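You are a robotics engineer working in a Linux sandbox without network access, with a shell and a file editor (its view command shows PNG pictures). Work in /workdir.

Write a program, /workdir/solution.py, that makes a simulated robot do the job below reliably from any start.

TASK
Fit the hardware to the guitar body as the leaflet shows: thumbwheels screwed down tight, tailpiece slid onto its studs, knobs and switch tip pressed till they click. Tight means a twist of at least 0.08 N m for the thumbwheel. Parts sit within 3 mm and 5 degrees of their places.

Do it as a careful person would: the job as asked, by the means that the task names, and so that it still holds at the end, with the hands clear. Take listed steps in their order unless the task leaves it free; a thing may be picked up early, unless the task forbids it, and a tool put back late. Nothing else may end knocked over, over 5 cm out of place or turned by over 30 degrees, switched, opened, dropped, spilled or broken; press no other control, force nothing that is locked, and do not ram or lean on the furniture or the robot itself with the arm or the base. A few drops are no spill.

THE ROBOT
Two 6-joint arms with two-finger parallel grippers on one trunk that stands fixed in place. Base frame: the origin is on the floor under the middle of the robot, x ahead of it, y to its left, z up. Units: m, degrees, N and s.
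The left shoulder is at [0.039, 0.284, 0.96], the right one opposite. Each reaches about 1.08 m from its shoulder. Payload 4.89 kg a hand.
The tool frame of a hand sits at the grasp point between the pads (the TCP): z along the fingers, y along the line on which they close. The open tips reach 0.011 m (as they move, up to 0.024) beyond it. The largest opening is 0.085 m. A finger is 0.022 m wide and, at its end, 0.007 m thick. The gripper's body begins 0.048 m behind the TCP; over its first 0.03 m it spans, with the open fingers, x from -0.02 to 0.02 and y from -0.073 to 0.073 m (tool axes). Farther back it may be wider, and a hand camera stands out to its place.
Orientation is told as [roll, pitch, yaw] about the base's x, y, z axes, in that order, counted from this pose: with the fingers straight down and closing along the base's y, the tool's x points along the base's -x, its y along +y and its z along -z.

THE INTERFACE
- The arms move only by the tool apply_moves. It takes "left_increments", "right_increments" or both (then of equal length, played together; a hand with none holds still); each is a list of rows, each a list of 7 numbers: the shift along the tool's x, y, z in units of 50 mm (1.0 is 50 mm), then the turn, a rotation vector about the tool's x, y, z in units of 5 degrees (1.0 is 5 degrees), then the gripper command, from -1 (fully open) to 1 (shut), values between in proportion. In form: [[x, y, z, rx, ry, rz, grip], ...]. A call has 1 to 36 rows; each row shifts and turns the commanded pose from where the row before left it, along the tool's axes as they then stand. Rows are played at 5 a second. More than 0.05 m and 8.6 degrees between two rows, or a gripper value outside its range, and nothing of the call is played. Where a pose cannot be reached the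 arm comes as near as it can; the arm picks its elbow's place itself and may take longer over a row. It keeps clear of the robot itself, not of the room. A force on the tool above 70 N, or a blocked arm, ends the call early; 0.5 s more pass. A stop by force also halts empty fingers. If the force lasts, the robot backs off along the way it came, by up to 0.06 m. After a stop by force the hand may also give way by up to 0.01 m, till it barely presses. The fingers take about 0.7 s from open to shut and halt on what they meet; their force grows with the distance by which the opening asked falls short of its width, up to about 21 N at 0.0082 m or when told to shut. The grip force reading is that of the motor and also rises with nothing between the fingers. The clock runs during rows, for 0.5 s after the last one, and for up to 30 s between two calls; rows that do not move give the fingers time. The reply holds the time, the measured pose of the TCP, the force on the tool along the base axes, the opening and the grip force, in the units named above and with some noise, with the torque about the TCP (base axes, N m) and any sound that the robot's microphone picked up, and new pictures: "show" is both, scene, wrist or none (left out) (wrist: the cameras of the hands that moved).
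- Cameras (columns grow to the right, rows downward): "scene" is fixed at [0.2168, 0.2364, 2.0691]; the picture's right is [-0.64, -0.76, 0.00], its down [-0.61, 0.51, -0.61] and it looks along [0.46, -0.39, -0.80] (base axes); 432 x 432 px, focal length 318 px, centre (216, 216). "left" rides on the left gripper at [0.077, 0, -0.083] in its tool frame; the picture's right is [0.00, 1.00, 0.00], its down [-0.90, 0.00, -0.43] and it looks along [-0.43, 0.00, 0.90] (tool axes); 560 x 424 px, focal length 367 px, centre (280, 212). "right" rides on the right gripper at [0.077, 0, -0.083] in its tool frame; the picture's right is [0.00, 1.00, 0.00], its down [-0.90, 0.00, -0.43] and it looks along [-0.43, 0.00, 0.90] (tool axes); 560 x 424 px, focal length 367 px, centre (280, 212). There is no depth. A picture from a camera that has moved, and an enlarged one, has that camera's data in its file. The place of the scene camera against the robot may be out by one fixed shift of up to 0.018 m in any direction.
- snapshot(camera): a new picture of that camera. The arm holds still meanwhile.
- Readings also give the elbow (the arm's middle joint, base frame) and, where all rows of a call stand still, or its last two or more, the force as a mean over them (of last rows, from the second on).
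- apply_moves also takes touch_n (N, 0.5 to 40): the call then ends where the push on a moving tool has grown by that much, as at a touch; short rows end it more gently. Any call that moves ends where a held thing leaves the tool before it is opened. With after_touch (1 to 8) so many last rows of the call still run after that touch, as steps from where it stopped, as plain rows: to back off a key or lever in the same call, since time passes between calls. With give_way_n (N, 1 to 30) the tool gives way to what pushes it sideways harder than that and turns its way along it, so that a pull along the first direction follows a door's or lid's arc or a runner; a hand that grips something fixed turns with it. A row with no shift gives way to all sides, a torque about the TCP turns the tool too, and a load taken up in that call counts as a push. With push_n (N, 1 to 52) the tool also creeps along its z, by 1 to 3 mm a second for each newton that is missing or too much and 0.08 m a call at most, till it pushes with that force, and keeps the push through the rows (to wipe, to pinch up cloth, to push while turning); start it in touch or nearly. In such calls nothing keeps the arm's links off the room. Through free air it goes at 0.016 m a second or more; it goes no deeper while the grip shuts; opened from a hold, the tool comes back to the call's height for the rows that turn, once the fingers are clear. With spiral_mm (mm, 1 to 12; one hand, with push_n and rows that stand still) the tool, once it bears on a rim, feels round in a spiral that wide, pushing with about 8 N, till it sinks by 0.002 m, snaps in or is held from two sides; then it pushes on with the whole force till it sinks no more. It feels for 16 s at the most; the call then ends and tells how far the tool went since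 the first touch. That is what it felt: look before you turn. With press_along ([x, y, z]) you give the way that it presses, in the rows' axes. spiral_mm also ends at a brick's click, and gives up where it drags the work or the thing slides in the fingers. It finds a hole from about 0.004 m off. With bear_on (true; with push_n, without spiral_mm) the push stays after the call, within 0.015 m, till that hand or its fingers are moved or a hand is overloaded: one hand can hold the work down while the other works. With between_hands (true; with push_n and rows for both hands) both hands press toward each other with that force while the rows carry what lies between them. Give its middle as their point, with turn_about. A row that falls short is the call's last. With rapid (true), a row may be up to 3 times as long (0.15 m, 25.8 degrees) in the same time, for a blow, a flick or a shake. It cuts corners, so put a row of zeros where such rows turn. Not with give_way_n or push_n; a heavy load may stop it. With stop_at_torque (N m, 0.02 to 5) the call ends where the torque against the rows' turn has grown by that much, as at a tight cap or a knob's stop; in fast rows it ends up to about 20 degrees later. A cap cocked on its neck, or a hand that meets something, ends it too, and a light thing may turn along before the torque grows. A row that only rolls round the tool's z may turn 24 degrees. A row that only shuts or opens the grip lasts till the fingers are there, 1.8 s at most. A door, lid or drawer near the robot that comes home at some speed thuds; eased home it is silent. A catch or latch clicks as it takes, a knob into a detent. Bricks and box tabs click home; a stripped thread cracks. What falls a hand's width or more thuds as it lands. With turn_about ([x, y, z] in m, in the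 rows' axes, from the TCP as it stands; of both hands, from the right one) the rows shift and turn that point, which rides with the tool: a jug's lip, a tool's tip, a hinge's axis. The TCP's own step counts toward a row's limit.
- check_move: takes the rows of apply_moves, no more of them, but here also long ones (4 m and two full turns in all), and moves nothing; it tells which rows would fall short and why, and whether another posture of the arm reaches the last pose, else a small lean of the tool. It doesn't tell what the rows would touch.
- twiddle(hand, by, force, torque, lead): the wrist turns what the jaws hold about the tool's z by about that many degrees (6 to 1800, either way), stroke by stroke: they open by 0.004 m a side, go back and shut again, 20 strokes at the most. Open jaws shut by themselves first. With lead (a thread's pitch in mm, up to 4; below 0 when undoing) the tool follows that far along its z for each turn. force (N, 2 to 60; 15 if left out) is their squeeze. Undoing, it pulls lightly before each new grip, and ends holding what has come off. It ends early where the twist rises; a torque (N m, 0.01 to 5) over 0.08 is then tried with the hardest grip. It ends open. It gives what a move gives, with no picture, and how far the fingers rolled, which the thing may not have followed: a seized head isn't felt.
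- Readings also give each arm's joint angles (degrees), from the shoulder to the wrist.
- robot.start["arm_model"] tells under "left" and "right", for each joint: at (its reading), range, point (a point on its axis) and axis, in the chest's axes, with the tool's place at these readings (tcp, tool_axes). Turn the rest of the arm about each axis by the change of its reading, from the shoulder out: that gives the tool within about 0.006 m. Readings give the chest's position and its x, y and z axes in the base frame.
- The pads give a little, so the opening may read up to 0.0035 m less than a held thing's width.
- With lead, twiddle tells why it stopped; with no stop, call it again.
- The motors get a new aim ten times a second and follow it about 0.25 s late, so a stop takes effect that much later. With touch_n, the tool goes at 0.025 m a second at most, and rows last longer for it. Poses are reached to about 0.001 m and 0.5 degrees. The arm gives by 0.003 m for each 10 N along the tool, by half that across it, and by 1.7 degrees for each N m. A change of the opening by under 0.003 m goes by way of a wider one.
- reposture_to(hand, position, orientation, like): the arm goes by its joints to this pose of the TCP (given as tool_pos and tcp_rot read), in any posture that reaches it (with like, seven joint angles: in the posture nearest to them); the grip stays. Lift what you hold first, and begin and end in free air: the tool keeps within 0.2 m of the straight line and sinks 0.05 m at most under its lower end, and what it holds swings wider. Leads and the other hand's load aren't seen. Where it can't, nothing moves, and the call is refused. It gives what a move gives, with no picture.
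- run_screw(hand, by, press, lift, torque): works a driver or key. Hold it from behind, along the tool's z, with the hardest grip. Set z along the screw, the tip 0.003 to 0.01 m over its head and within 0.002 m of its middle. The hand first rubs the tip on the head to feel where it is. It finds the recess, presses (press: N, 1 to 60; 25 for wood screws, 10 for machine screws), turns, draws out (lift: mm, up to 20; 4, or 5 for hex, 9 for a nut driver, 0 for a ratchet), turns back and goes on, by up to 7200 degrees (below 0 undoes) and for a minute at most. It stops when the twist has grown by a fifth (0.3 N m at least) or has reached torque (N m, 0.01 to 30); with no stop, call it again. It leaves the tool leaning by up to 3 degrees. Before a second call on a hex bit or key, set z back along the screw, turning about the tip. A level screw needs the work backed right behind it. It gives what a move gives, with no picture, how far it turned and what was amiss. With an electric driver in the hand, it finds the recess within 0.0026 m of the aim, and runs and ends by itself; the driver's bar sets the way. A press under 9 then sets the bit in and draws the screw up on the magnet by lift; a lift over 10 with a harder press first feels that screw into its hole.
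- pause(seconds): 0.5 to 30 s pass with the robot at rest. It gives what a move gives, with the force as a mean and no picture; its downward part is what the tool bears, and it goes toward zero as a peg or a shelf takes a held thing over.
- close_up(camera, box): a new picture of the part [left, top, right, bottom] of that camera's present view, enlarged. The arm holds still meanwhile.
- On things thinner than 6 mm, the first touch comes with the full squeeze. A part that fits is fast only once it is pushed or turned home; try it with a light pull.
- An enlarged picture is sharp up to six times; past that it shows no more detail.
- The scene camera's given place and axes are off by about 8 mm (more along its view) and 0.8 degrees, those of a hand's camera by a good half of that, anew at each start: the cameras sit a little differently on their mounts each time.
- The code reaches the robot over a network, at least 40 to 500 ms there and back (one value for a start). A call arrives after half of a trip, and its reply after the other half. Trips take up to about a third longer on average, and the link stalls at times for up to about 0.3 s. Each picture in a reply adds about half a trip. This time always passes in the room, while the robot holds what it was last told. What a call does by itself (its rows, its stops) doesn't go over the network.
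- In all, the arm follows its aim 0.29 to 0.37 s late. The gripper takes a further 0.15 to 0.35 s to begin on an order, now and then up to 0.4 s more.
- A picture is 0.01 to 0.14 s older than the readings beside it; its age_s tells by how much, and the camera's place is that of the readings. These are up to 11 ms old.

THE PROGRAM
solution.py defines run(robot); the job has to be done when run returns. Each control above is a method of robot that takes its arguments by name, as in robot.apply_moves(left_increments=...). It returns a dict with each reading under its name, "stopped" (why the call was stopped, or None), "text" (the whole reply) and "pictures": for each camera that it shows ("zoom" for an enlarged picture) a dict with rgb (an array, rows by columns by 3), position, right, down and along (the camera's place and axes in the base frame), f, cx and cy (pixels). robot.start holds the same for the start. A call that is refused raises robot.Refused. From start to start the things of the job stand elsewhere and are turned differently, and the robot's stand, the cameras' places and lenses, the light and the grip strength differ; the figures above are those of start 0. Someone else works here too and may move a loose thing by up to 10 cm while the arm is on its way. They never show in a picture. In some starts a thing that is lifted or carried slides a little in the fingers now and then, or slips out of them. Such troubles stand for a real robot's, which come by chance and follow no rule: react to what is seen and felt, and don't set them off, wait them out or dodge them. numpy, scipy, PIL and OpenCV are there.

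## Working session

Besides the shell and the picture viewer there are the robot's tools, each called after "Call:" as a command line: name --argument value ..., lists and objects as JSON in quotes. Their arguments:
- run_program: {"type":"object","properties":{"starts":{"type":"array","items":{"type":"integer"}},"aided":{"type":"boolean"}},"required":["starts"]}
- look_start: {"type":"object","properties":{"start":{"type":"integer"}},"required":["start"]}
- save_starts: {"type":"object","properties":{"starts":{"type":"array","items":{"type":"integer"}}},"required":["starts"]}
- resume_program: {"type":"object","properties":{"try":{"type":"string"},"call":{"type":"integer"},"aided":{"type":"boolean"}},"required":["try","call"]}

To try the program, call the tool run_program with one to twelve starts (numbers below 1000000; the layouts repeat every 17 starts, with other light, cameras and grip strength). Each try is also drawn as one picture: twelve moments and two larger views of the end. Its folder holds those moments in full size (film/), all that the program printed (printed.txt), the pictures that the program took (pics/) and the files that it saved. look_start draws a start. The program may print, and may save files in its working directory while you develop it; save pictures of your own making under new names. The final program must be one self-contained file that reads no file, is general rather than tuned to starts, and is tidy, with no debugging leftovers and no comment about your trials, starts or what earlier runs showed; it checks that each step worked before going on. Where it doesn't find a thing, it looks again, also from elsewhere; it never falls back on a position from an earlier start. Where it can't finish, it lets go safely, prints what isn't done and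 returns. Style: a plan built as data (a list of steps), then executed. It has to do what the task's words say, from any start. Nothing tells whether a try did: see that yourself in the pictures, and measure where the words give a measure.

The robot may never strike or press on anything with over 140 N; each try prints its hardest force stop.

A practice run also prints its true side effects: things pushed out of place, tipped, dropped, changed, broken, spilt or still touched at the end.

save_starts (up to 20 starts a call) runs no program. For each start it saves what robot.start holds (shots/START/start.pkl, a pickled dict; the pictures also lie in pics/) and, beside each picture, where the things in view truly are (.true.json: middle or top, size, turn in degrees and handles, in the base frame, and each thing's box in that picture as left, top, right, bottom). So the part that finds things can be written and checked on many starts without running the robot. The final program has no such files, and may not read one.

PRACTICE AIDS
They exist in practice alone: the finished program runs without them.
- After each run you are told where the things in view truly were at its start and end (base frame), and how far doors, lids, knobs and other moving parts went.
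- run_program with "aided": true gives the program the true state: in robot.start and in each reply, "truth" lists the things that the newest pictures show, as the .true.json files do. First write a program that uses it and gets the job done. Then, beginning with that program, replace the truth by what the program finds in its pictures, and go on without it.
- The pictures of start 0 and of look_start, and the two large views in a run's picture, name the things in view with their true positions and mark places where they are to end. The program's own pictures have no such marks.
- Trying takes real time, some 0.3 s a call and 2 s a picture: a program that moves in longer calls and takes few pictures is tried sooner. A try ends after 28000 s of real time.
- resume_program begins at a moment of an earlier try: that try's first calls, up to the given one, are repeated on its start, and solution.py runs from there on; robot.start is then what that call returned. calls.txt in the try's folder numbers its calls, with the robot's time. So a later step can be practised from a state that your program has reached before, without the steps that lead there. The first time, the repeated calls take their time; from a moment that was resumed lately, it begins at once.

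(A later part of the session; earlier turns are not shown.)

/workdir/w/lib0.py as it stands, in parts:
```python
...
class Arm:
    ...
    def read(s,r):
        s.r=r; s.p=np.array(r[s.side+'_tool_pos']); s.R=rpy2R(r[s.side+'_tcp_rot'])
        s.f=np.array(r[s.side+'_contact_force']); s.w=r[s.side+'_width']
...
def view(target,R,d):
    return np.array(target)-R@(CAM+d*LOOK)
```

```bash
cd /workdir; cat > w/sheet.py <<'EOF'
import cv2,numpy as np,pickle,sys
def sheet(ims,cols,path,scale=1.0,labels=None):
    ims=[np.ascontiguousarray(i[:,:,::-1]) for i in ims]
    h=max(i.shape[0] for i in ims); w=max(i.shape[1] for i in ims)
    ims=[cv2.copyMakeBorder(i,0,h-i.shape[0],0,w-i.shape[1],0) for i in ims]
    if scale!=1: ims=[cv2.resize(i,None,fx=scale,fy=scale,interpolation=cv2.INTER_AREA) for i in ims]
    if labels:
        for i,l in zip(ims,labels): cv2.putText(i,str(l),(4,18),0,0.55,(0,255,255),1)
    while len(ims)%cols: ims.append(np.zeros_like(ims[0]))
    cv2.imwrite(path,np.vstack([np.hstack(ims[i:i+cols]) for i in range(0,len(ims),cols)]))
EOF
python3 -c "
import sys; sys.path.insert(0,'w')
from sheet import *
o=pickle.load(open('runs/005_start6/geo.pkl','rb'))
Z=lambda *n:[p['rgb'] for p in o if p['zoom'] and p['name'] in n]
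sheet(Z('bridge')[:6],3,'w/v0.png');sheet(Z('tail')[:6],3,'w/v1.png');sheet(Z('wheel','knob','tip','switch'),4,'w/v2.png',0.6)
sheet(Z('posts')[:6],3,'w/v3.png')
"
```

```text
(no output)
```

View /workdir/w/v0.png

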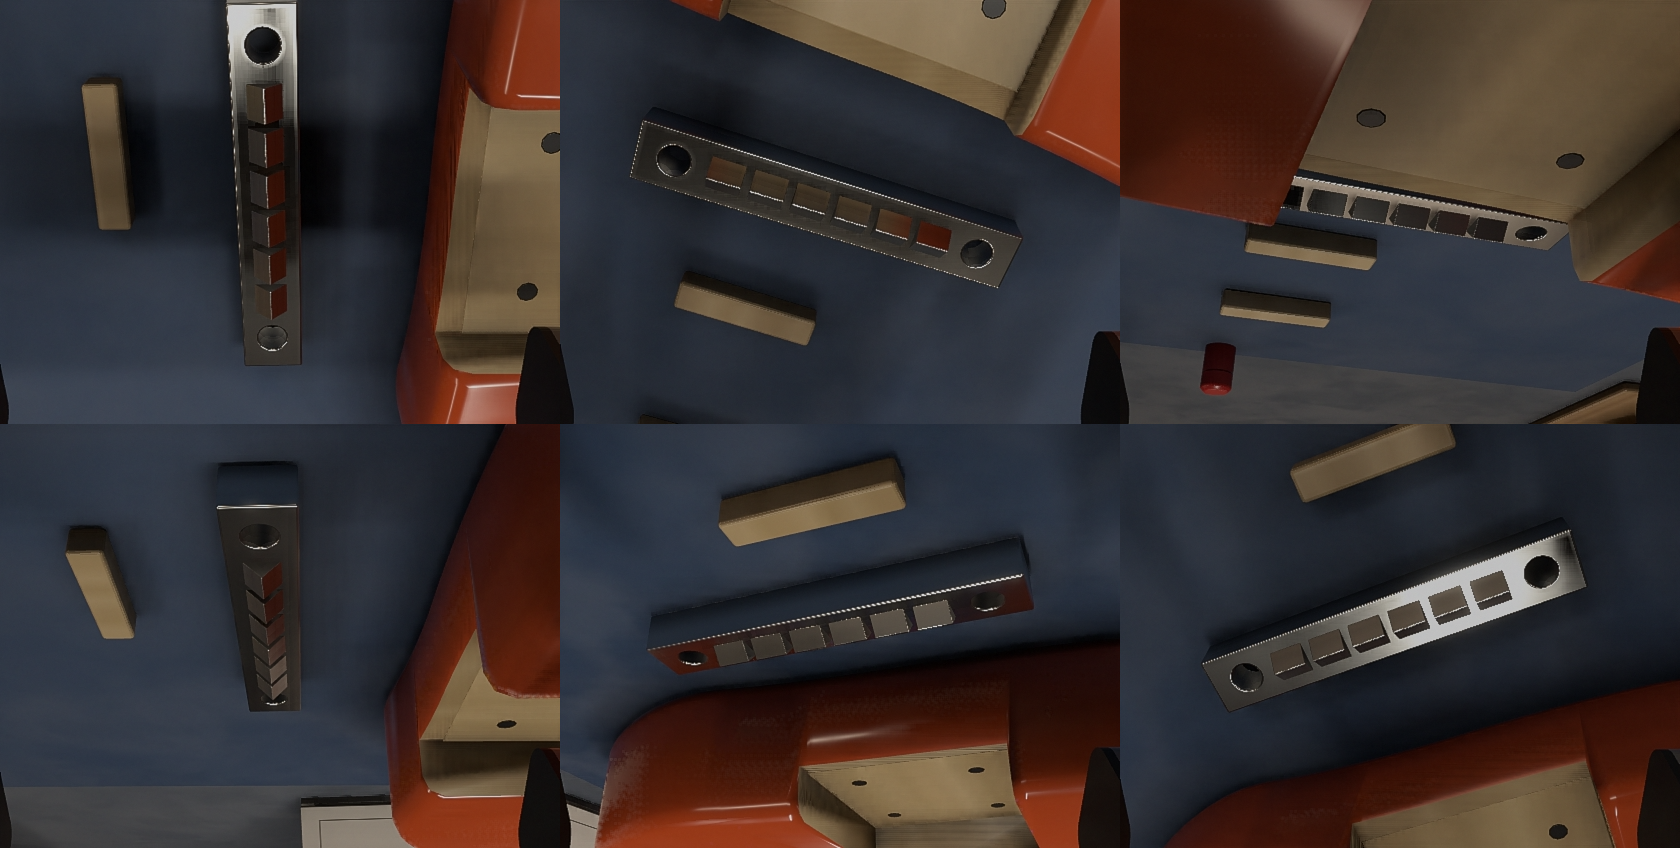

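View /workdir/w/v1.png

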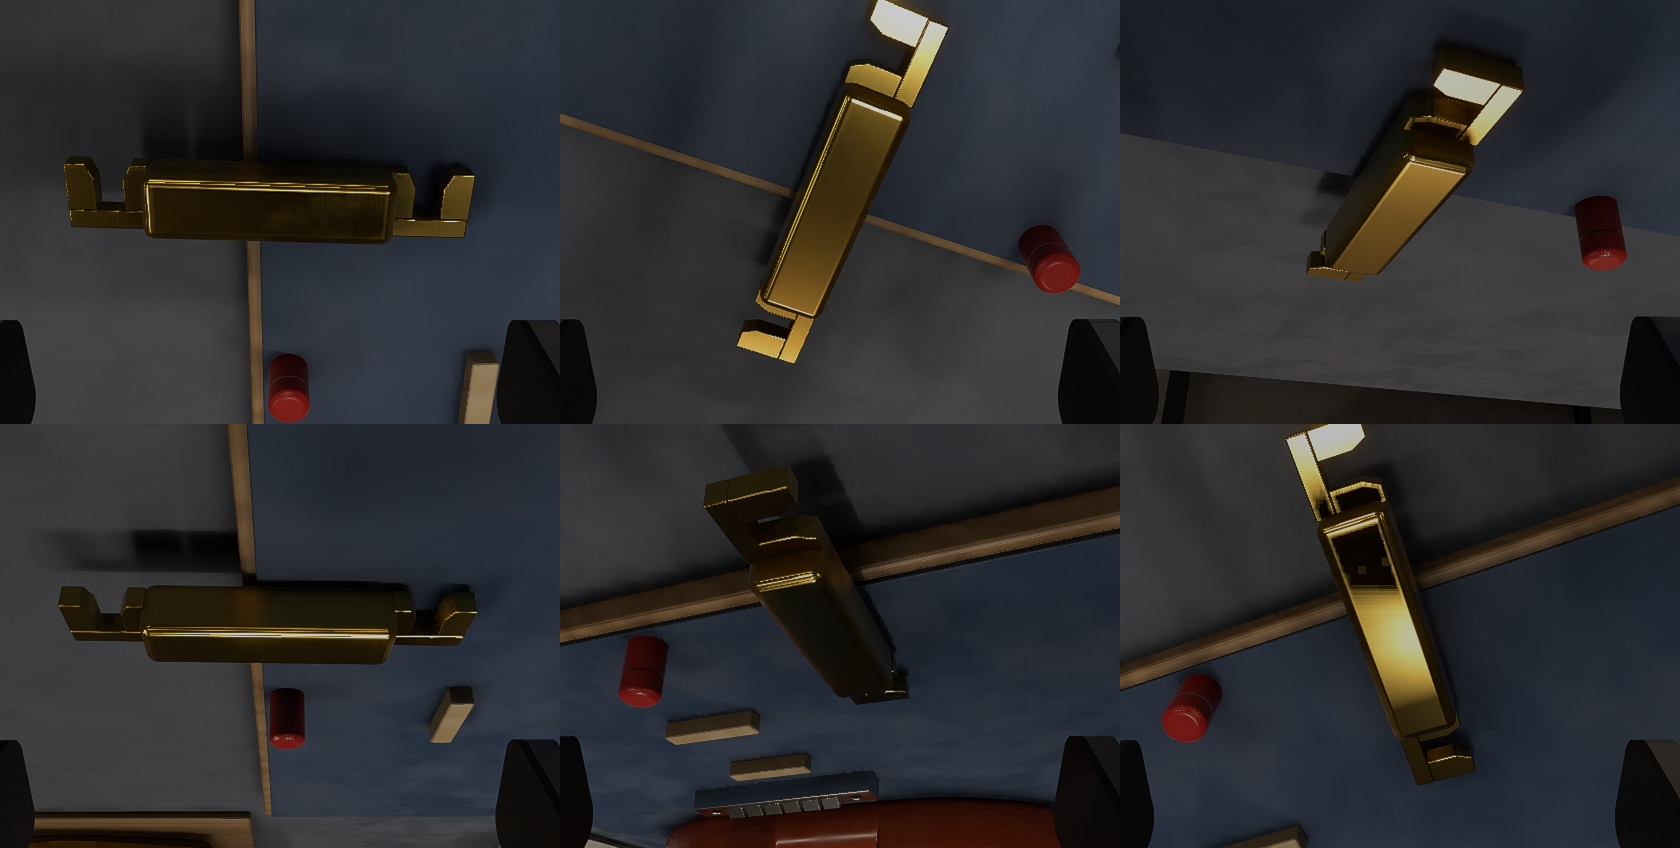

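View /workdir/w/v2.png

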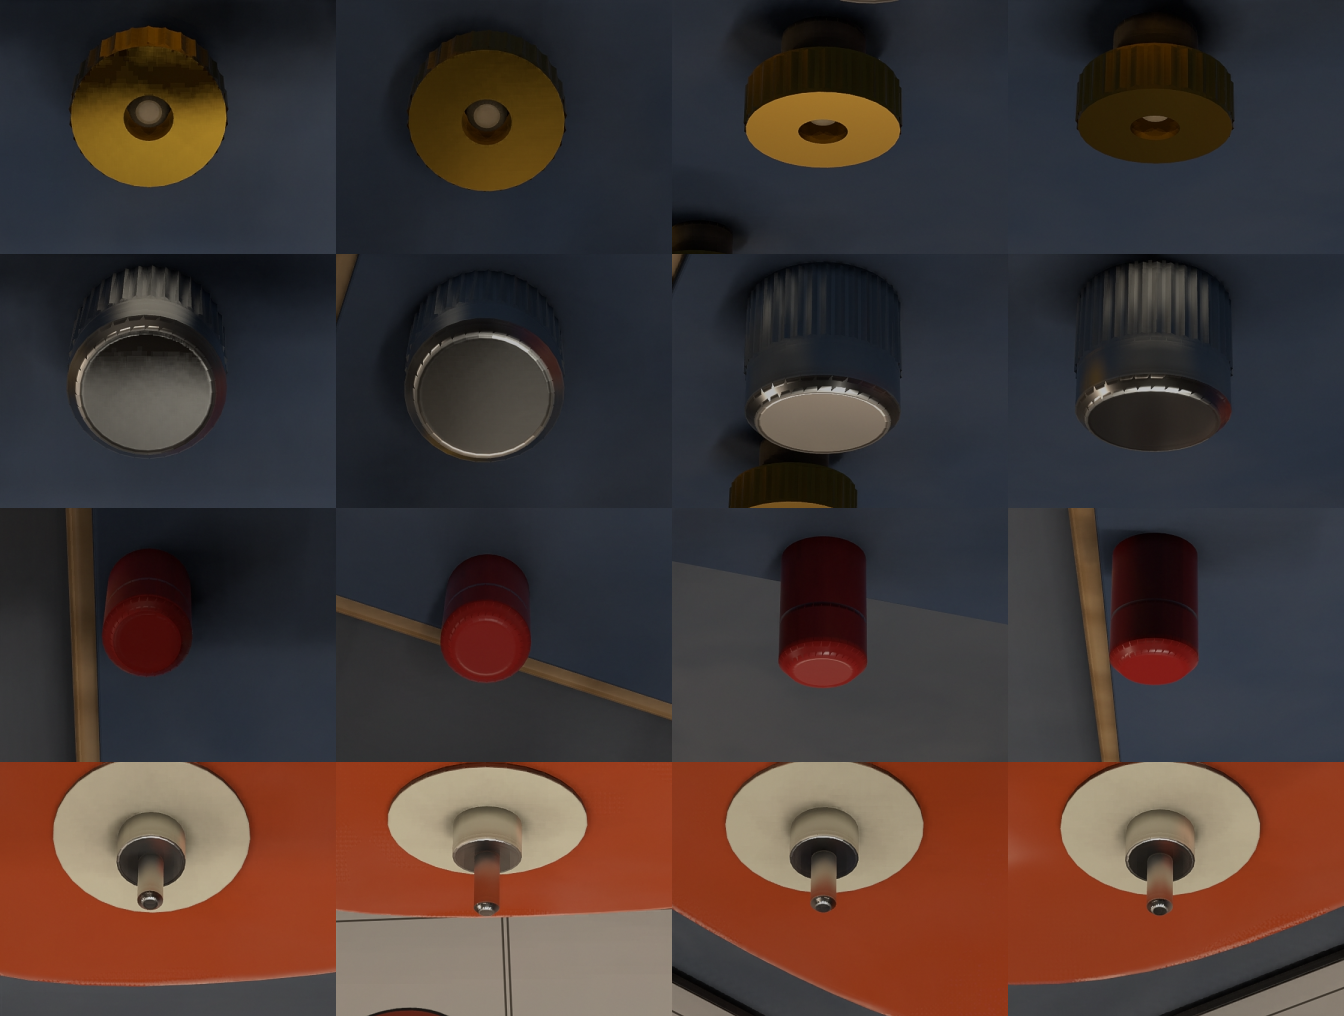

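View /workdir/w/v3.png

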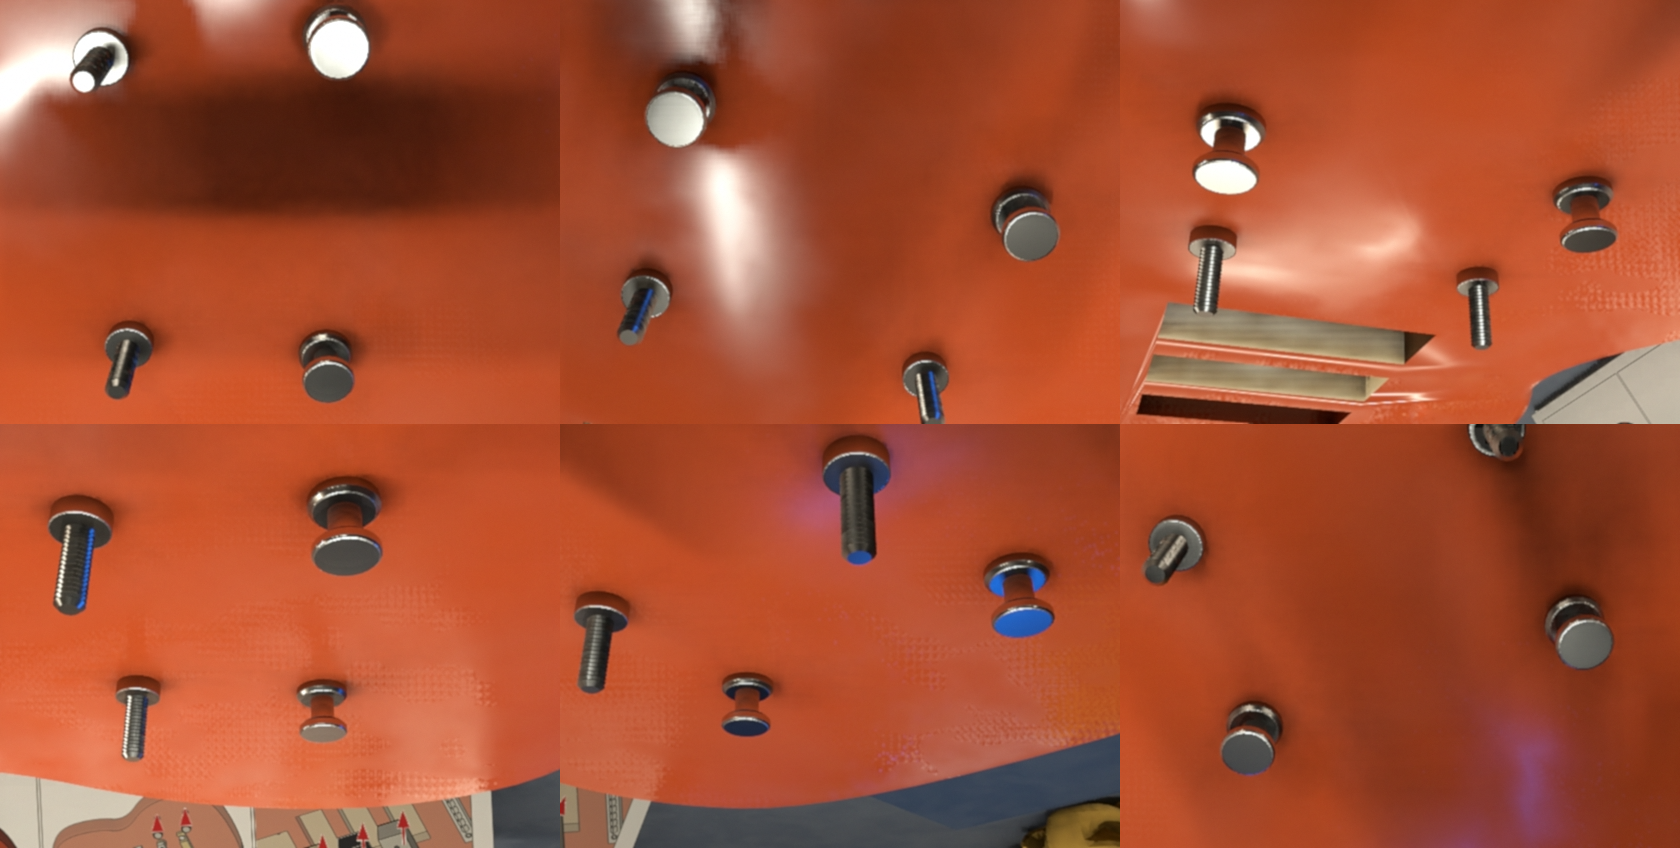

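```bash
cd /workdir; python3 -c "
import sys; sys.path.insert(0,'w')
from sheet import *
o=pickle.load(open('runs/005_start6/geo.pkl','rb'))
Z=lambda z,*n:[p['rgb'] for p in o if p['zoom']==z and p['name'] in n]
sheet(Z(0,'silver')[:4]+Z(1,'pots')[2:5]+Z(0,'pots')[:1]+Z(0,'cav')[:4],4,'w/v0.png',0.75)
"; ls -l --time-style=full-iso runs/005_start6/ solution.py; head -20 runs/005_start6/calls.txt
```

```text
-rw-r--r-- 1 agent agent 5019 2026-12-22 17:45:49.966155226 +0000 solution.py

runs/005_start6/:
total 81900
-rw-r--r-- 1 agent agent     6804 1970-01-01 00:00:00.000000000 +0000 calls.txt
drwxr-xr-x 2 agent agent     4096 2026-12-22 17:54:05.558793947 +0000 film
-rw-r--r-- 1 agent agent  1139807 1970-01-01 00:00:00.000000000 +0000 film.png
-rw-r--r-- 1 agent agent 82683150 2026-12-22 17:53:33.818795372 +0000 geo.pkl
drwxr-xr-x 2 agent agent    12288 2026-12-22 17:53:28.092838407 +0000 pics
-rw-r--r-- 1 agent agent       44 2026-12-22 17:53:19.934795996 +0000 printed.txt
-rw-r--r-- 1 agent agent     5019 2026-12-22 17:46:35.365101092 +0000 solution.py
1 1.6 s apply_moves
2 3.3 s apply_moves
3 4.3 s apply_moves
4 5.5 s pause
5 5.7 s snapshot
6 5.9 s close_up
7 8.6 s apply_moves
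8 9.7 s apply_moves
9 10.9 s pause
10 11.0 s snapshot
11 11.3 s close_up
12 13.2 s apply_moves
13 14.3 s apply_moves
14 15.4 s pause
15 15.6 s snapshot
16 15.9 s close_up
17 18.6 s apply_moves
18 19.7 s apply_moves
19 20.8 s pause
20 21.0 s snapshot
```

View /workdir/w/v0.png

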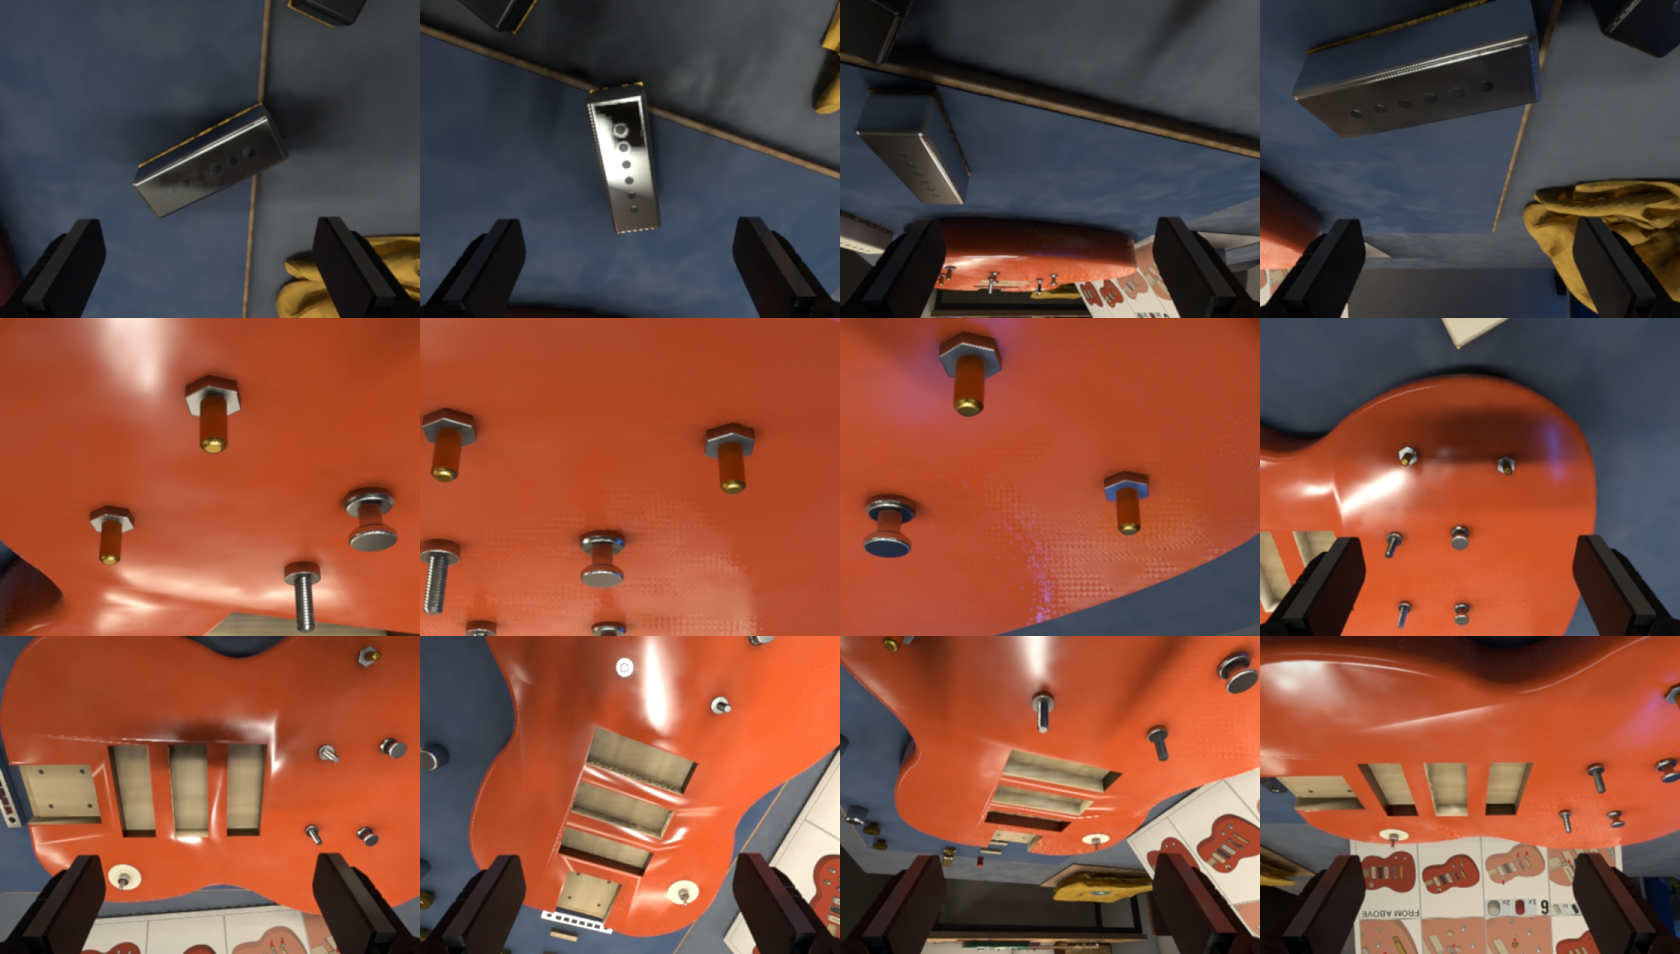

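```bash
cd /workdir; cat >> w/sheet.py <<'EOF'
def ortho(pic,o,ex,ey,ru,rv,s,grid=10,C=None):
    """plane o+u*ex+v*ey, u,v ranges in mm, s px/mm"""
    u=np.arange(ru[0],ru[1],1/s); v=np.arange(rv[0],rv[1],1/s)
    P=np.array(o)+(u[None,:,None]*np.array(ex)+v[:,None,None]*np.array(ey))*1e-3
    if C is None: C=(np.array([pic['right'],pic['down'],pic['along']]).T,pic['position'])
    d=(P-C[1])@C[0]
    m=(d[...,:2]/d[...,2:]*pic['f']+[pic['cx']-.5,pic['cy']-.5]).astype(np.float32)
    im=cv2.remap(pic['rgb'],m,None,cv2.INTER_CUBIC)
    if grid:
        for a in range(int(np.ceil(ru[0]/grid))*grid,ru[1],grid):
            x=int((a-ru[0])*s); im[:8,x]=(0,255,0); cv2.putText(im,str(a),(x-8,20),0,0.33,(0,255,0),1)
            for b in range(int(np.ceil(rv[0]/grid))*grid,rv[1],grid):
                y=int((b-rv[0])*s); im[y,max(0,x-1):x+2]=(0,255,0); im[max(0,y-1):y+2,x]=(0,255,0)
        for b in range(int(np.ceil(rv[0]/grid))*grid,rv[1],grid):
            y=int((b-rv[0])*s); im[y,:8]=(0,255,0); cv2.putText(im,str(b),(10,y+4),0,0.33,(0,255,0),1)
    return im
EOF
python3 -c "
import sys; sys.path.insert(0,'w')
from sheet import *
o=pickle.load(open('runs/005_start6/geo.pkl','rb'))
Z=lambda z,*n:[p for p in o if p['zoom']==z and p['name'] in n]
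c=Z(0,'cav')
ims=[ortho(p,[0.835,0.065,0.794],[0,-1,0],[-1,0,0],(-190,210),(-130,130),2,20) for p in (c[0],c[3],c[5],Z(0,'pots')[0])]
sheet(ims,2,'w/v0.png')
"
```

```text
(no output)
```

View /workdir/w/v0.png

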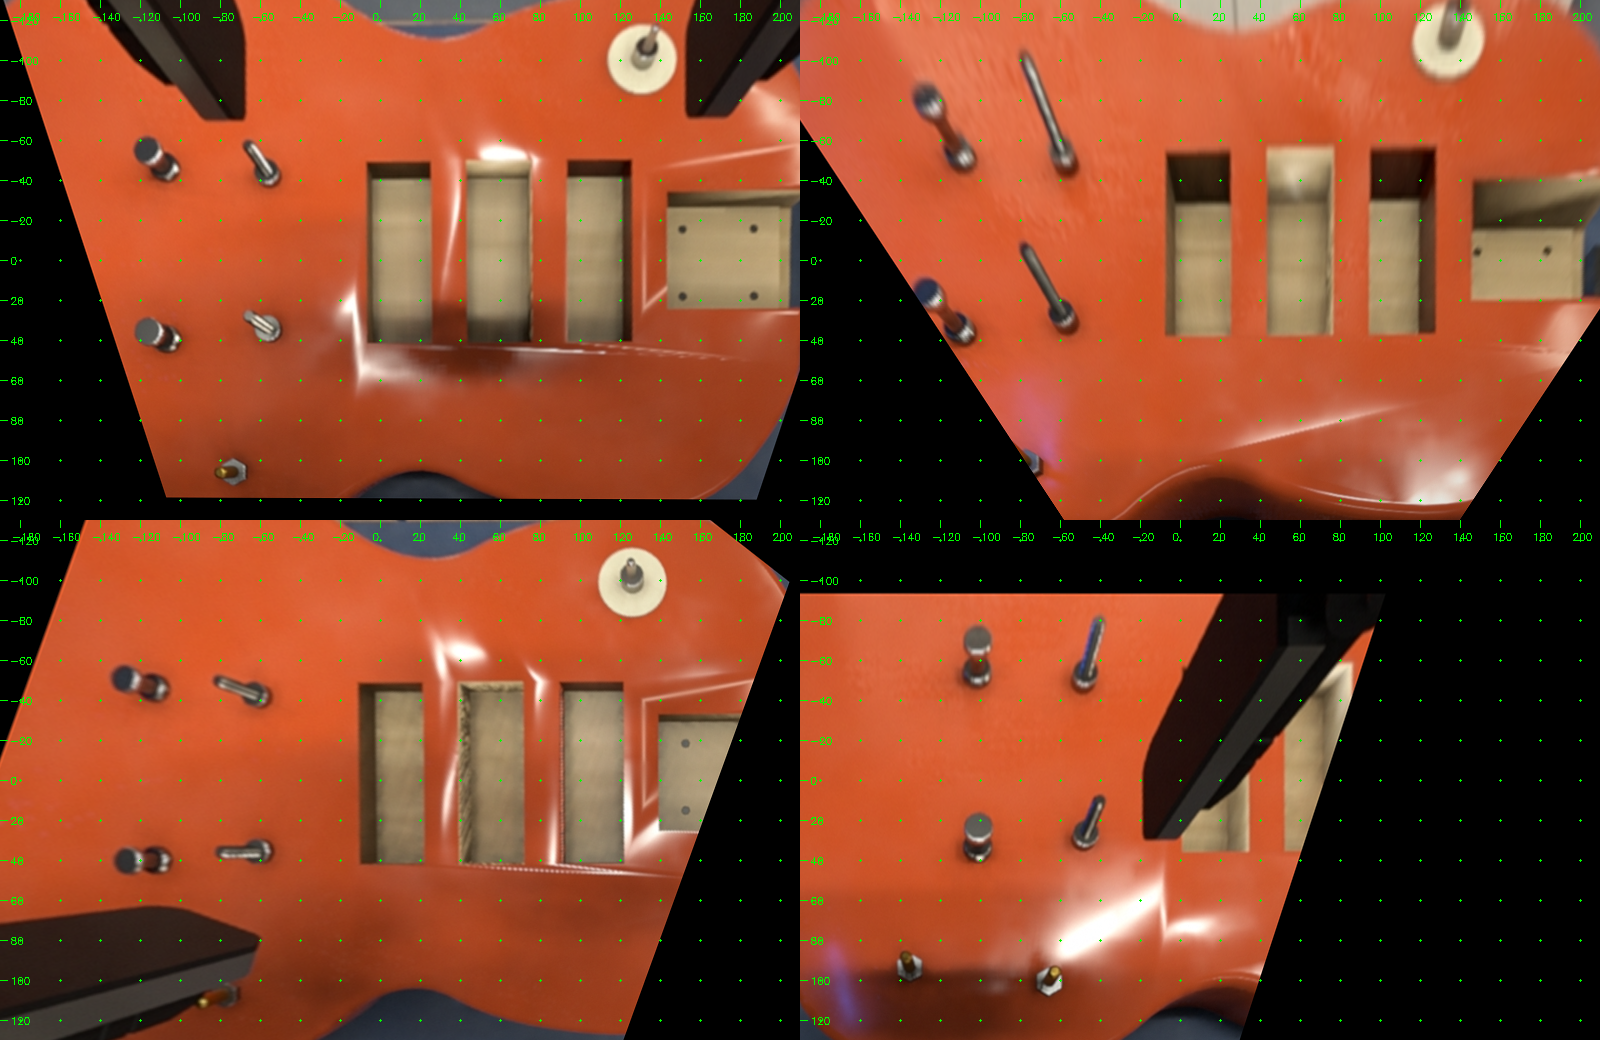

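```bash
cd /workdir; cat > w/vis.py <<'EOF'
import numpy as np, cv2
from scipy.spatial import ConvexHull
MM=1e-3
def unit(v):
    v=np.asarray(v,float); return v/np.maximum(np.linalg.norm(v,axis=-1,keepdims=True),1e-12)
def rot(v): return cv2.Rodrigues(np.asarray(v,float))[0]
def rotvec(R):
    from scipy.spatial.transform import Rotation
    return Rotation.from_matrix(R).as_rotvec()
def frame(R=np.eye(3),p=(0,0,0)):
    T=np.eye(4); T[:3,:3]=R; T[:3,3]=p; return T
def turn(axis,deg): return frame(rot(unit(axis)*np.radians(deg)))
def shift(*p): return frame(p=np.ravel(p))
def apply(T,P): return np.asarray(P)@T[:3,:3].T+T[:3,3]
inv=np.linalg.inv
X,Y,Z=np.eye(3)
def ring(r,z,x=0,y=0,n=32):
    a=np.arange(n)*2*np.pi/n
    return np.c_[x+r*np.cos(a),y+r*np.sin(a),np.full(n,z)]
def rect(w,l,z,x=0,y=0):
    return np.array([[x+a*w/2,y+b*l/2,z] for a,b in ((1,1),(-1,1),(-1,-1),(1,-1))],float)
def box(w,l,z0,z1,x=0,y=0): return np.vstack([rect(w,l,z0,x,y),rect(w,l,z1,x,y)])
def lathe(profile,x=0,y=0,n=32): return np.vstack([ring(r,z,x,y,n) for r,z in profile])
def prism(xy,z0,z1): return np.array([[x,y,z] for z in (z0,z1) for x,y in xy],float)

class Shape:
    def __init__(s,solids=(),marks=(),spacing=1.5):
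        edges=[]; s.planes=[]
        for k,pts in enumerate(solids):
            h=ConvexHull(pts); N=h.equations[:,:3]
            s.planes.append(np.unique(h.equations.round(5),axis=0)*[1,1,1,MM])
            for i,near in enumerate(h.neighbors):
                for c,j in enumerate(near):
                    if j>i and N[i]@N[j]<0.9995:
                        a,b=pts[np.delete(h.simplices[i],c)]
                        edges.append((a,b,N[i],N[j],N[i]@N[j]>0.9,k))
        for pts in marks:
            n=unit(np.cross(pts[1]-pts[0],pts[2]-pts[1]))
            edges+=[(a,b,n,n,False,-1) for a,b in zip(pts,np.roll(pts,-1,0))]
        rows=[]
        for a,b,n1,n2,smooth,k in edges:
            L=np.linalg.norm(b-a); m=max(1,round(L/spacing))
            rows+=[np.r_[(a+(b-a)*(i+.5)/m)*MM,unit(b-a),n1,n2,smooth,k,L/m] for i in range(m)]
        rows=np.array(rows)
        s.P,s.T,s.N1,s.N2=np.split(rows[:,:12],4,1)
        s.smooth,s.owner,s.length=rows[:,12]>0,rows[:,13],rows[:,14]
        s.corners=np.vstack(list(solids)+list(marks))*MM
    def hides(s,P,eye,owner=None,grow=0.):
        hidden=np.zeros(len(P),bool)
        for k,E in enumerate(s.planes):
            a=P@E[:,:3].T+E[:,3]-grow; b=E[:,:3]@eye+E[:,3]-grow
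            with np.errstate(divide='ignore',invalid='ignore'):
                t=a/(a-b)
            enter=np.where(a>0,np.where(b<a,t,np.inf),0).max(1); leave=np.where((b>0)&(b>a),t,1).min(1)
            hit=enter<leave
            hidden|=hit if owner is None else hit&(owner!=k)
        return hidden
    def visible(s,eye):
        d=unit(eye-s.P); f1=(d*s.N1).sum(1)>0; f2=(d*s.N2).sum(1)>0
        i=np.flatnonzero(np.where(s.smooth,f1!=f2,f1|f2))
        return i[~s.hides(s.P[i]+d[i]*0.3*MM,eye,s.owner[i],-0.1*MM)]

class View:
    def __init__(s,pic,fix=None):
        s.rgb=pic['rgb']; s.f=pic['f']; s.c=np.array([pic['cx'],pic['cy']])-.5
        A=np.array([pic['right'],pic['down'],pic['along']]).T
        U,_,V=np.linalg.svd(A); s.given=frame(U@V,pic['position'])
        s.fix=fix if fix is not None else [np.eye(4)]
        s._J={}
    @property
    def T(s): return s.given@s.fix[0]
    def project(s,P):
        q=apply(inv(s.T),P); return q[...,:2]/np.maximum(q[...,2:],1e-3)*s.f+s.c
    def tensor(s,sig):
        if sig not in s._J:
            im=np.log(cv2.GaussianBlur(s.rgb.astype(np.float32),(0,0),sig)+15)
            gx=cv2.Sobel(im,-1,1,0,scale=sig/8); gy=cv2.Sobel(im,-1,0,1,scale=sig/8)
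            s._J[sig]=np.dstack([(gx*gx).sum(2),(gx*gy).sum(2),(gy*gy).sum(2)])
        return s._J[sig]

def profiles(view,shape,pose,reach,sig=1.2):
    """reach in m; returns points (camera frame), normals, offsets (m), edge strength"""
    M=inv(view.T)@pose; i=shape.visible(inv(M)[:3,3])
    q=apply(M,shape.P[i]); t=shape.T[i]@M[:3,:3].T
    uv=q[:,:2]/q[:,2:]; d=t[:,:2]-uv*t[:,2:]; w=np.linalg.norm(d,axis=1)*shape.length[i]
    n=unit(d[:,::-1]*[1,-1]); px=uv*view.f+view.c; h,wd=view.rgb.shape[:2]
    ok=(q[:,2]>.02)&(px>3).all(1)&(px[:,0]<wd-4)&(px[:,1]<h-4)
    if ok.sum()<3: return None
    q,n,px,w,i=q[ok],n[ok],px[ok],w[ok],i[ok]
    scale=view.f/np.median(q[:,2]); K=int(np.ceil(reach*scale))+3; k=np.arange(-K,K+1)
    m=(px[:,None]+k[None,:,None]*n[:,None]).astype(np.float32)
    J=cv2.remap(view.tensor(sig),m,None,cv2.INTER_LINEAR)
    a,b=n[:,:1],n[:,1:]
    across=np.maximum(J[...,0]*a*a+2*J[...,1]*a*b+J[...,2]*b*b,0); along=np.maximum(J[...,0]+J[...,2]-across,0)
    g=np.sqrt(across); l,c,r=g[:,:-2],g[:,1:-1],g[:,2:]
    peak=(c>l)&(c>=r); sub=np.where(peak,.5*(l-r)/np.minimum(l-2*c+r,-1e-9),0)
    e=np.maximum(across-6*along,0)[:,1:-1]
    strength=peak*e/(across[:,1:-1]+0.03**2)
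    off=(k[1:-1]+sub)*q[:,2:]/view.f
    nn=np.c_[n,-(n*q[:,:2]).sum(1)/q[:,2]]
    return dict(q=q,n=nn,off=off,s=strength,w=w,i=i,px=1/scale)

def solve(items,nvar,sigmas,prior=None):
    """items: (profile, jacobian (N,nvar))"""
    x=np.zeros(nvar); P=np.eye(nvar)*1e-9 if prior is None else prior[0]; x0=np.zeros(nvar) if prior is None else prior[1]
    for sg in sigmas:
        A=P.copy(); b=P@x0
        for p,J in items:
            s2=sg**2+(.4*p['px'])**2
            k=p['s']*np.exp(-(p['off']-(J@x)[:,None])**2/(2*s2)); tot=k.sum(1)
            tgt=(k*p['off']).sum(1)/(tot+1e-9); w=p['w']*tot/(tot+.25)/s2
            A+=(J.T*w)@J; b+=(J.T*w)@tgt
        x=np.linalg.solve(A,b)
    return x,A
def jac(p,M):
    """motion (rotvec, shift) in the frame M (given in camera frame)"""
    R=M[:3,:3]; n=p['n']@R; r=(p['q']-M[:3,3])@R
    return np.c_[np.cross(r,n),n]
def twist(x): return frame(rot(x[:3]),x[3:])
def score(views,shape,pose,sg=.3*MM):
    a=b=0
    for v in views:
        p=profiles(v,shape,pose,3*sg)
        if p is None: continue
        a+=((p['s']*np.exp(-p['off']**2/(2*(sg**2+(.4*p['px'])**2)))).max(1)*p['w']).sum(); b+=p['w'].sum()
    return a/max(b,1e-9)
def fit(views,shape,pose,free=range(6),sigmas=(2,1,.5,.25),cal=False):
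    free=list(free); n=len(free)
    for sg in sigmas:
        items=[]
        for v in views:
            p=profiles(v,shape,pose,3*sg*MM)
            if p is None: continue
            J=jac(p,inv(v.T)@pose)[:,free]
            items.append((p,np.c_[J,-jac(p,np.eye(4))] if cal else J))
        nv=n+6*cal
        x,A=solve(items,nv,[sg*MM]*4+[sg*MM*.7]*4,(np.eye(nv)*1e3,np.zeros(nv)))
        d=np.zeros(6); d[free]=x[:n]; pose=pose@twist(d)
        if cal: views[0].fix[0]=views[0].fix[0]@twist(x[n:])
    return pose
def draw(view,shape,pose,im=None,col=(0,255,0),up=1):
    if im is None: im=cv2.resize(view.rgb,None,fx=up,fy=up,interpolation=cv2.INTER_CUBIC)
    i=shape.visible(apply(inv(pose),view.T[:3,3]))
    for u in ((view.project(apply(pose,shape.P[i]))+.5)*up-.5).round().astype(int):
        if 0<=u[0]<im.shape[1]-1 and 0<=u[1]<im.shape[0]-1: im[u[1],u[0]]=col
    return im
EOF
cat > w/g1.py <<'EOF'
import sys; sys.path.insert(0,'w')
from sheet import *
from vis import *
np.set_printoptions(precision=4,suppress=True)
o=pickle.load(open('runs/005_start6/geo.pkl','rb'))
fix=[np.eye(4)]
V=[View(p,fix) for p in o if p['name']=='cav']
def G(w=32,l=88,pitch=50): return Shape(marks=[rect(w,l,0,x) for x in (-pitch,0,pitch)],spacing=2)
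pose=shift(.835,.005,.798)@turn(Z,-90)
S=G()
pose=fit(V,S,pose,(2,3,4,5),(4,3,2,2,1,1,.5,.3,.3),True)
print(pose[:3,3],np.degrees(rotvec(pose[:3,:3])),fix[0][:3,3]*1e3,np.degrees(rotvec(fix[0][:3,:3])),score(V,S,pose))
for kw in [dict(w=w) for w in (31.5,32,32.4,32.8,33.2)]+[dict(l=l) for l in (87.5,88,88.4,88.8,89.2)]+[dict(pitch=l) for l in (49.5,50,50.5)]:
    S=G(**kw); q=fit(V,S,pose,(2,3,4,5),(.5,.3,.3),True); print(kw,q[:3,3],score(V,S,q,.15e-3))
print([round(score([v],S,pose),2) for v in V])
EOF
time python3 w/g1.py
```

```text
[0.8351 0.007  0.7968] [  0.       0.     -89.8186] [-0.0763  0.4694 -3.5801] [0.395  0.3173 0.2286] 0.4667243598471564
{'w': 31.5} [0.8357 0.0071 0.7966] 0.330331332659877
{'w': 32} [0.8352 0.007  0.7968] 0.37184355635565997
{'w': 32.4} [0.835  0.0069 0.7968] 0.3914495878405824
{'w': 32.8} [0.8348 0.0068 0.7964] 0.4079035961533544
{'w': 33.2} [0.8345 0.0068 0.796 ] 0.38845697370957605
{'l': 87.5} [0.835  0.007  0.7967] 0.3764526465817642
{'l': 88} [0.8351 0.007  0.7968] 0.3718387240182045
{'l': 88.4} [0.8354 0.007  0.7968] 0.37353989535755405
{'l': 88.8} [0.8356 0.007  0.7968] 0.37283972642047264
{'l': 89.2} [0.8359 0.007  0.7967] 0.37893019225935504
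{'pitch': 49.5} [0.8355 0.0071 0.7968] 0.3939526931231264
{'pitch': 50} [0.8351 0.007  0.7968] 0.37182599077927064
{'pitch': 50.5} [0.835  0.0069 0.7966] 0.3459216578379487
[np.float64(0.35), np.float64(0.42), np.float64(0.43), np.float64(0.53), np.float64(0.3), np.float64(0.33), np.float64(0.4), np.float64(0.46), np.float64(0.34), np.float64(0.55), np.float64(0.43), np.float64(0.59), np.float64(0.35), np.float64(0.37)]
real	0m1.623s
user	0m1.509s
sys	0m0.216s
```

```bash
cd /workdir; cat >> w/g1.py <<'EOF'
S=G()
sheet([draw(v,S,pose) for v in V[1::2]][:6],3,'w/v0.png')
EOF
python3 w/g1.py >/dev/null
```

```text
(no output)
```

View /workdir/w/v0.png

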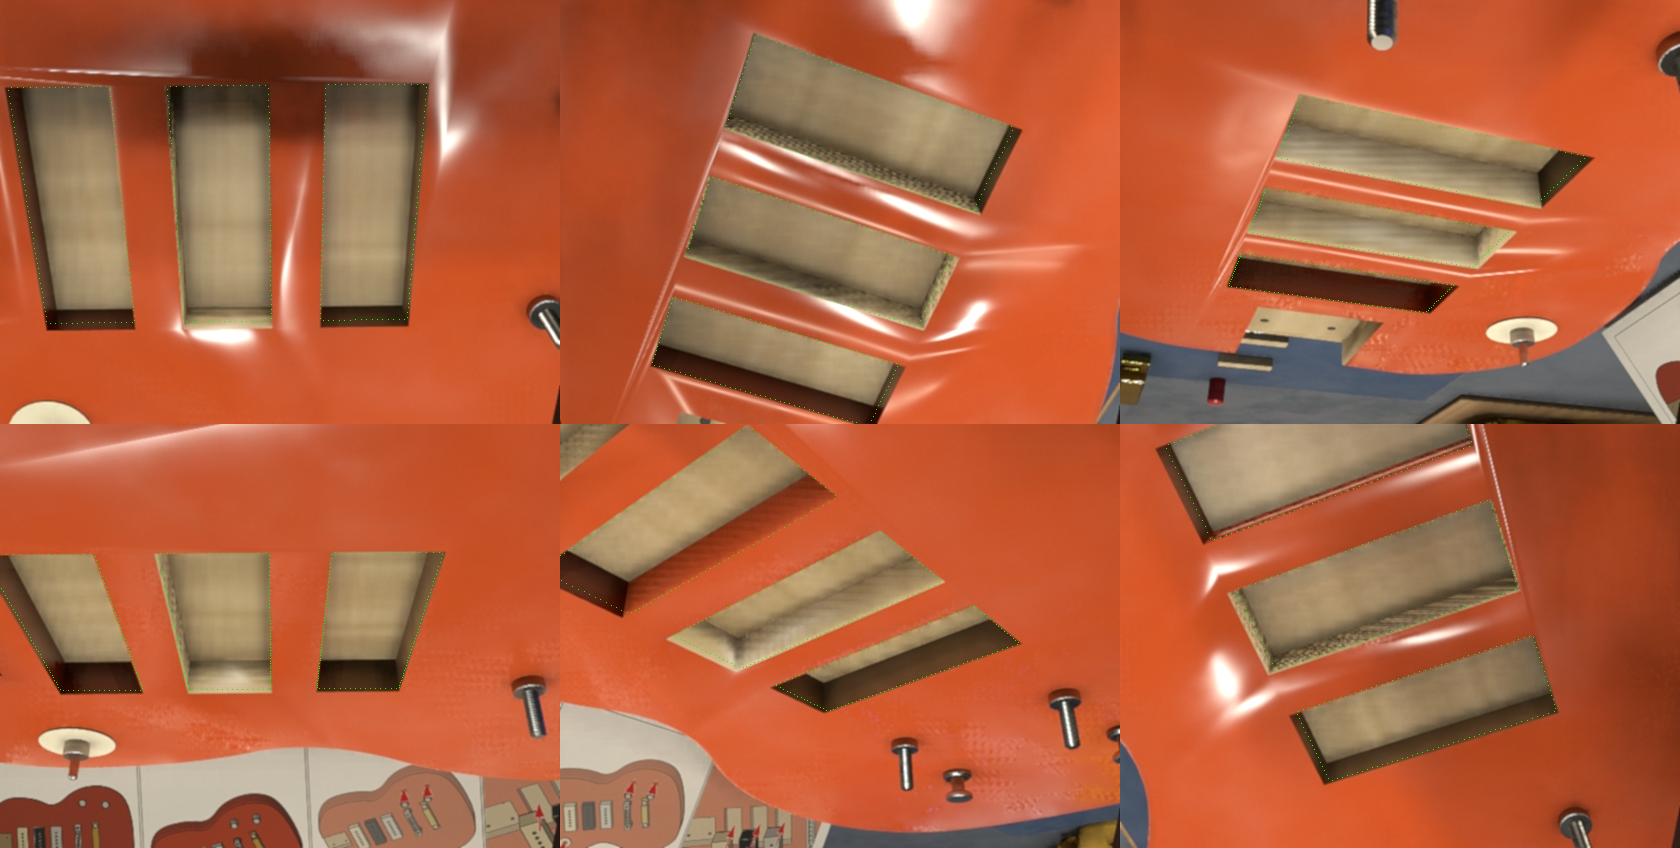

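```bash
cd /workdir; cat > w/g2.py <<'EOF'
exec(open('w/g1.py').read().split('for kw')[0])
for kw in [dict(w=w,l=l) for w in (32,32.5,33) for l in (88,89,90)]:
    S=G(**kw); print(kw,np.mean([score([v],S,fit([v],S,pose,range(6),(1,.5,.3,.2)),.1e-3) for v in V[1::2]]))
S=G(33,89)
pose=fit(V,S,pose,(2,3,4,5),(1,1,.5,.3,.3),True)
print(pose[:3,3],np.degrees(rotvec(pose[:3,:3])),fix[0][:3,3]*1e3,np.degrees(rotvec(fix[0][:3,:3])),score(V,S,pose))
P=[p for p in o if p['name']=='cav']
for v,p in zip(V,P):
    q=fit([v],S,pose,range(6),(1,.5,.3,.2)); D=inv(pose)@q
    M=inv(frame(p['R'],p['p']))@v.given
    print(D[:3,3]*1e3,np.degrees(rotvec(D[:3,:3])),round(score([v],S,q),2),M[:3,3]*1e3,np.degrees(rotvec(M[:3,:3])))
EOF
time python3 w/g2.py
```

```text
[0.8351 0.007  0.7968] [  0.       0.     -89.8186] [-0.0763  0.4694 -3.5801] [0.395  0.3173 0.2286] 0.4667243598471564
{'w': 32, 'l': 88} 0.44752498174405453
{'w': 32, 'l': 89} 0.4436007679181961
{'w': 32, 'l': 90} 0.4848101101695104
{'w': 32.5, 'l': 88} 0.4743973631827867
{'w': 32.5, 'l': 89} 0.47288760032174154
{'w': 32.5, 'l': 90} 0.5134200078933067
{'w': 33, 'l': 88} 0.48607980613736296
{'w': 33, 'l': 89} 0.5032455964862544
{'w': 33, 'l': 90} 0.5547949133445964
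[0.8351 0.0068 0.7962] [  0.       0.     -89.8834] [-0.2031 -1.522  -4.3688] [0.0977 0.3188 0.2731] 0.4919057341239737
[-0.1203  0.6026 -0.6692] [ 2.5623 -0.7785 -0.3909] 0.57 [ 75.9093  -0.2208 -83.166 ] [-19.985  -20.0173  88.3856]
[-0.09    0.323   0.5126] [ 2.7079 -0.3299 -0.1371] 0.65 [ 75.9093  -0.2208 -83.166 ] [-19.9826 -20.016   88.3887]
[-1.5971  0.3626  3.2203] [-0.1959  1.408   0.3275] 0.46 [ 76.5546   0.8789 -83.3057] [-20.0533 -19.9832  88.3701]
[-2.1531 -0.7283  4.2503] [-1.3891  1.557  -0.8741] 0.66 [ 76.5546   0.8789 -83.3057] [-20.0556 -19.981   88.3707]
[-2.5431 -0.4498  1.4491] [0.1609 0.6939 0.3694] 0.57 [ 76.0171   0.9598 -83.1287] [-19.9732 -20.0325  88.4076]
[-3.9105 -0.6986  2.3067] [0.0869 0.5381 0.2995] 0.64 [ 76.0171   0.9598 -83.1287] [-19.9707 -20.0342  88.4082]
[ 0.2585  0.2145 -0.1387] [ 0.4861 -0.06    0.0408] 0.61 [ 75.8605  -0.1469 -82.3402] [-19.9794 -20.0347  88.3723]
[ 0.1557 -0.1573  0.4611] [ 0.6757 -0.0832 -0.074 ] 0.69 [ 75.8605  -0.1469 -82.3402] [-19.9794 -20.0347  88.3723]
[ 1.9597 -0.9406  1.6216] [ 0.3822 -0.7024 -0.7098] 0.55 [ 75.9477  -0.7191 -83.0781] [-19.8823 -20.0118  88.3917]
[ 2.0709 -1.0956  2.0646] [ 0.6057 -0.7074 -0.6786] 0.7 [ 75.9477  -0.7191 -83.0781] [-19.8823 -20.0118  88.3917]
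[0.1693 1.1014 1.4176] [ 0.7907 -1.4442 -0.4837] 0.57 [ 76.5693  -1.1026 -83.2299] [-19.9944 -20.0043  88.3989]
[ 0.1913 -1.6607  1.0759] [ 4.6237 -0.2159 -2.2156] 0.6 [ 76.5693  -1.1026 -83.2299] [-19.9958 -20.0044  88.4024]
[-0.0706  2.952   0.4996] [-3.1869 -1.3916  0.4882] 0.55 [ 77.7231  -0.129  -83.    ] [-19.9905 -20.0208  88.4212]
[0.1499 3.0322 1.4607] [-3.3124 -0.8871  0.4276] 0.62 [ 77.7618  -0.0368 -83.    ] [-19.9893 -20.0236  88.4217]
real	0m1.410s
user	0m1.453s
sys	0m0.149s
```

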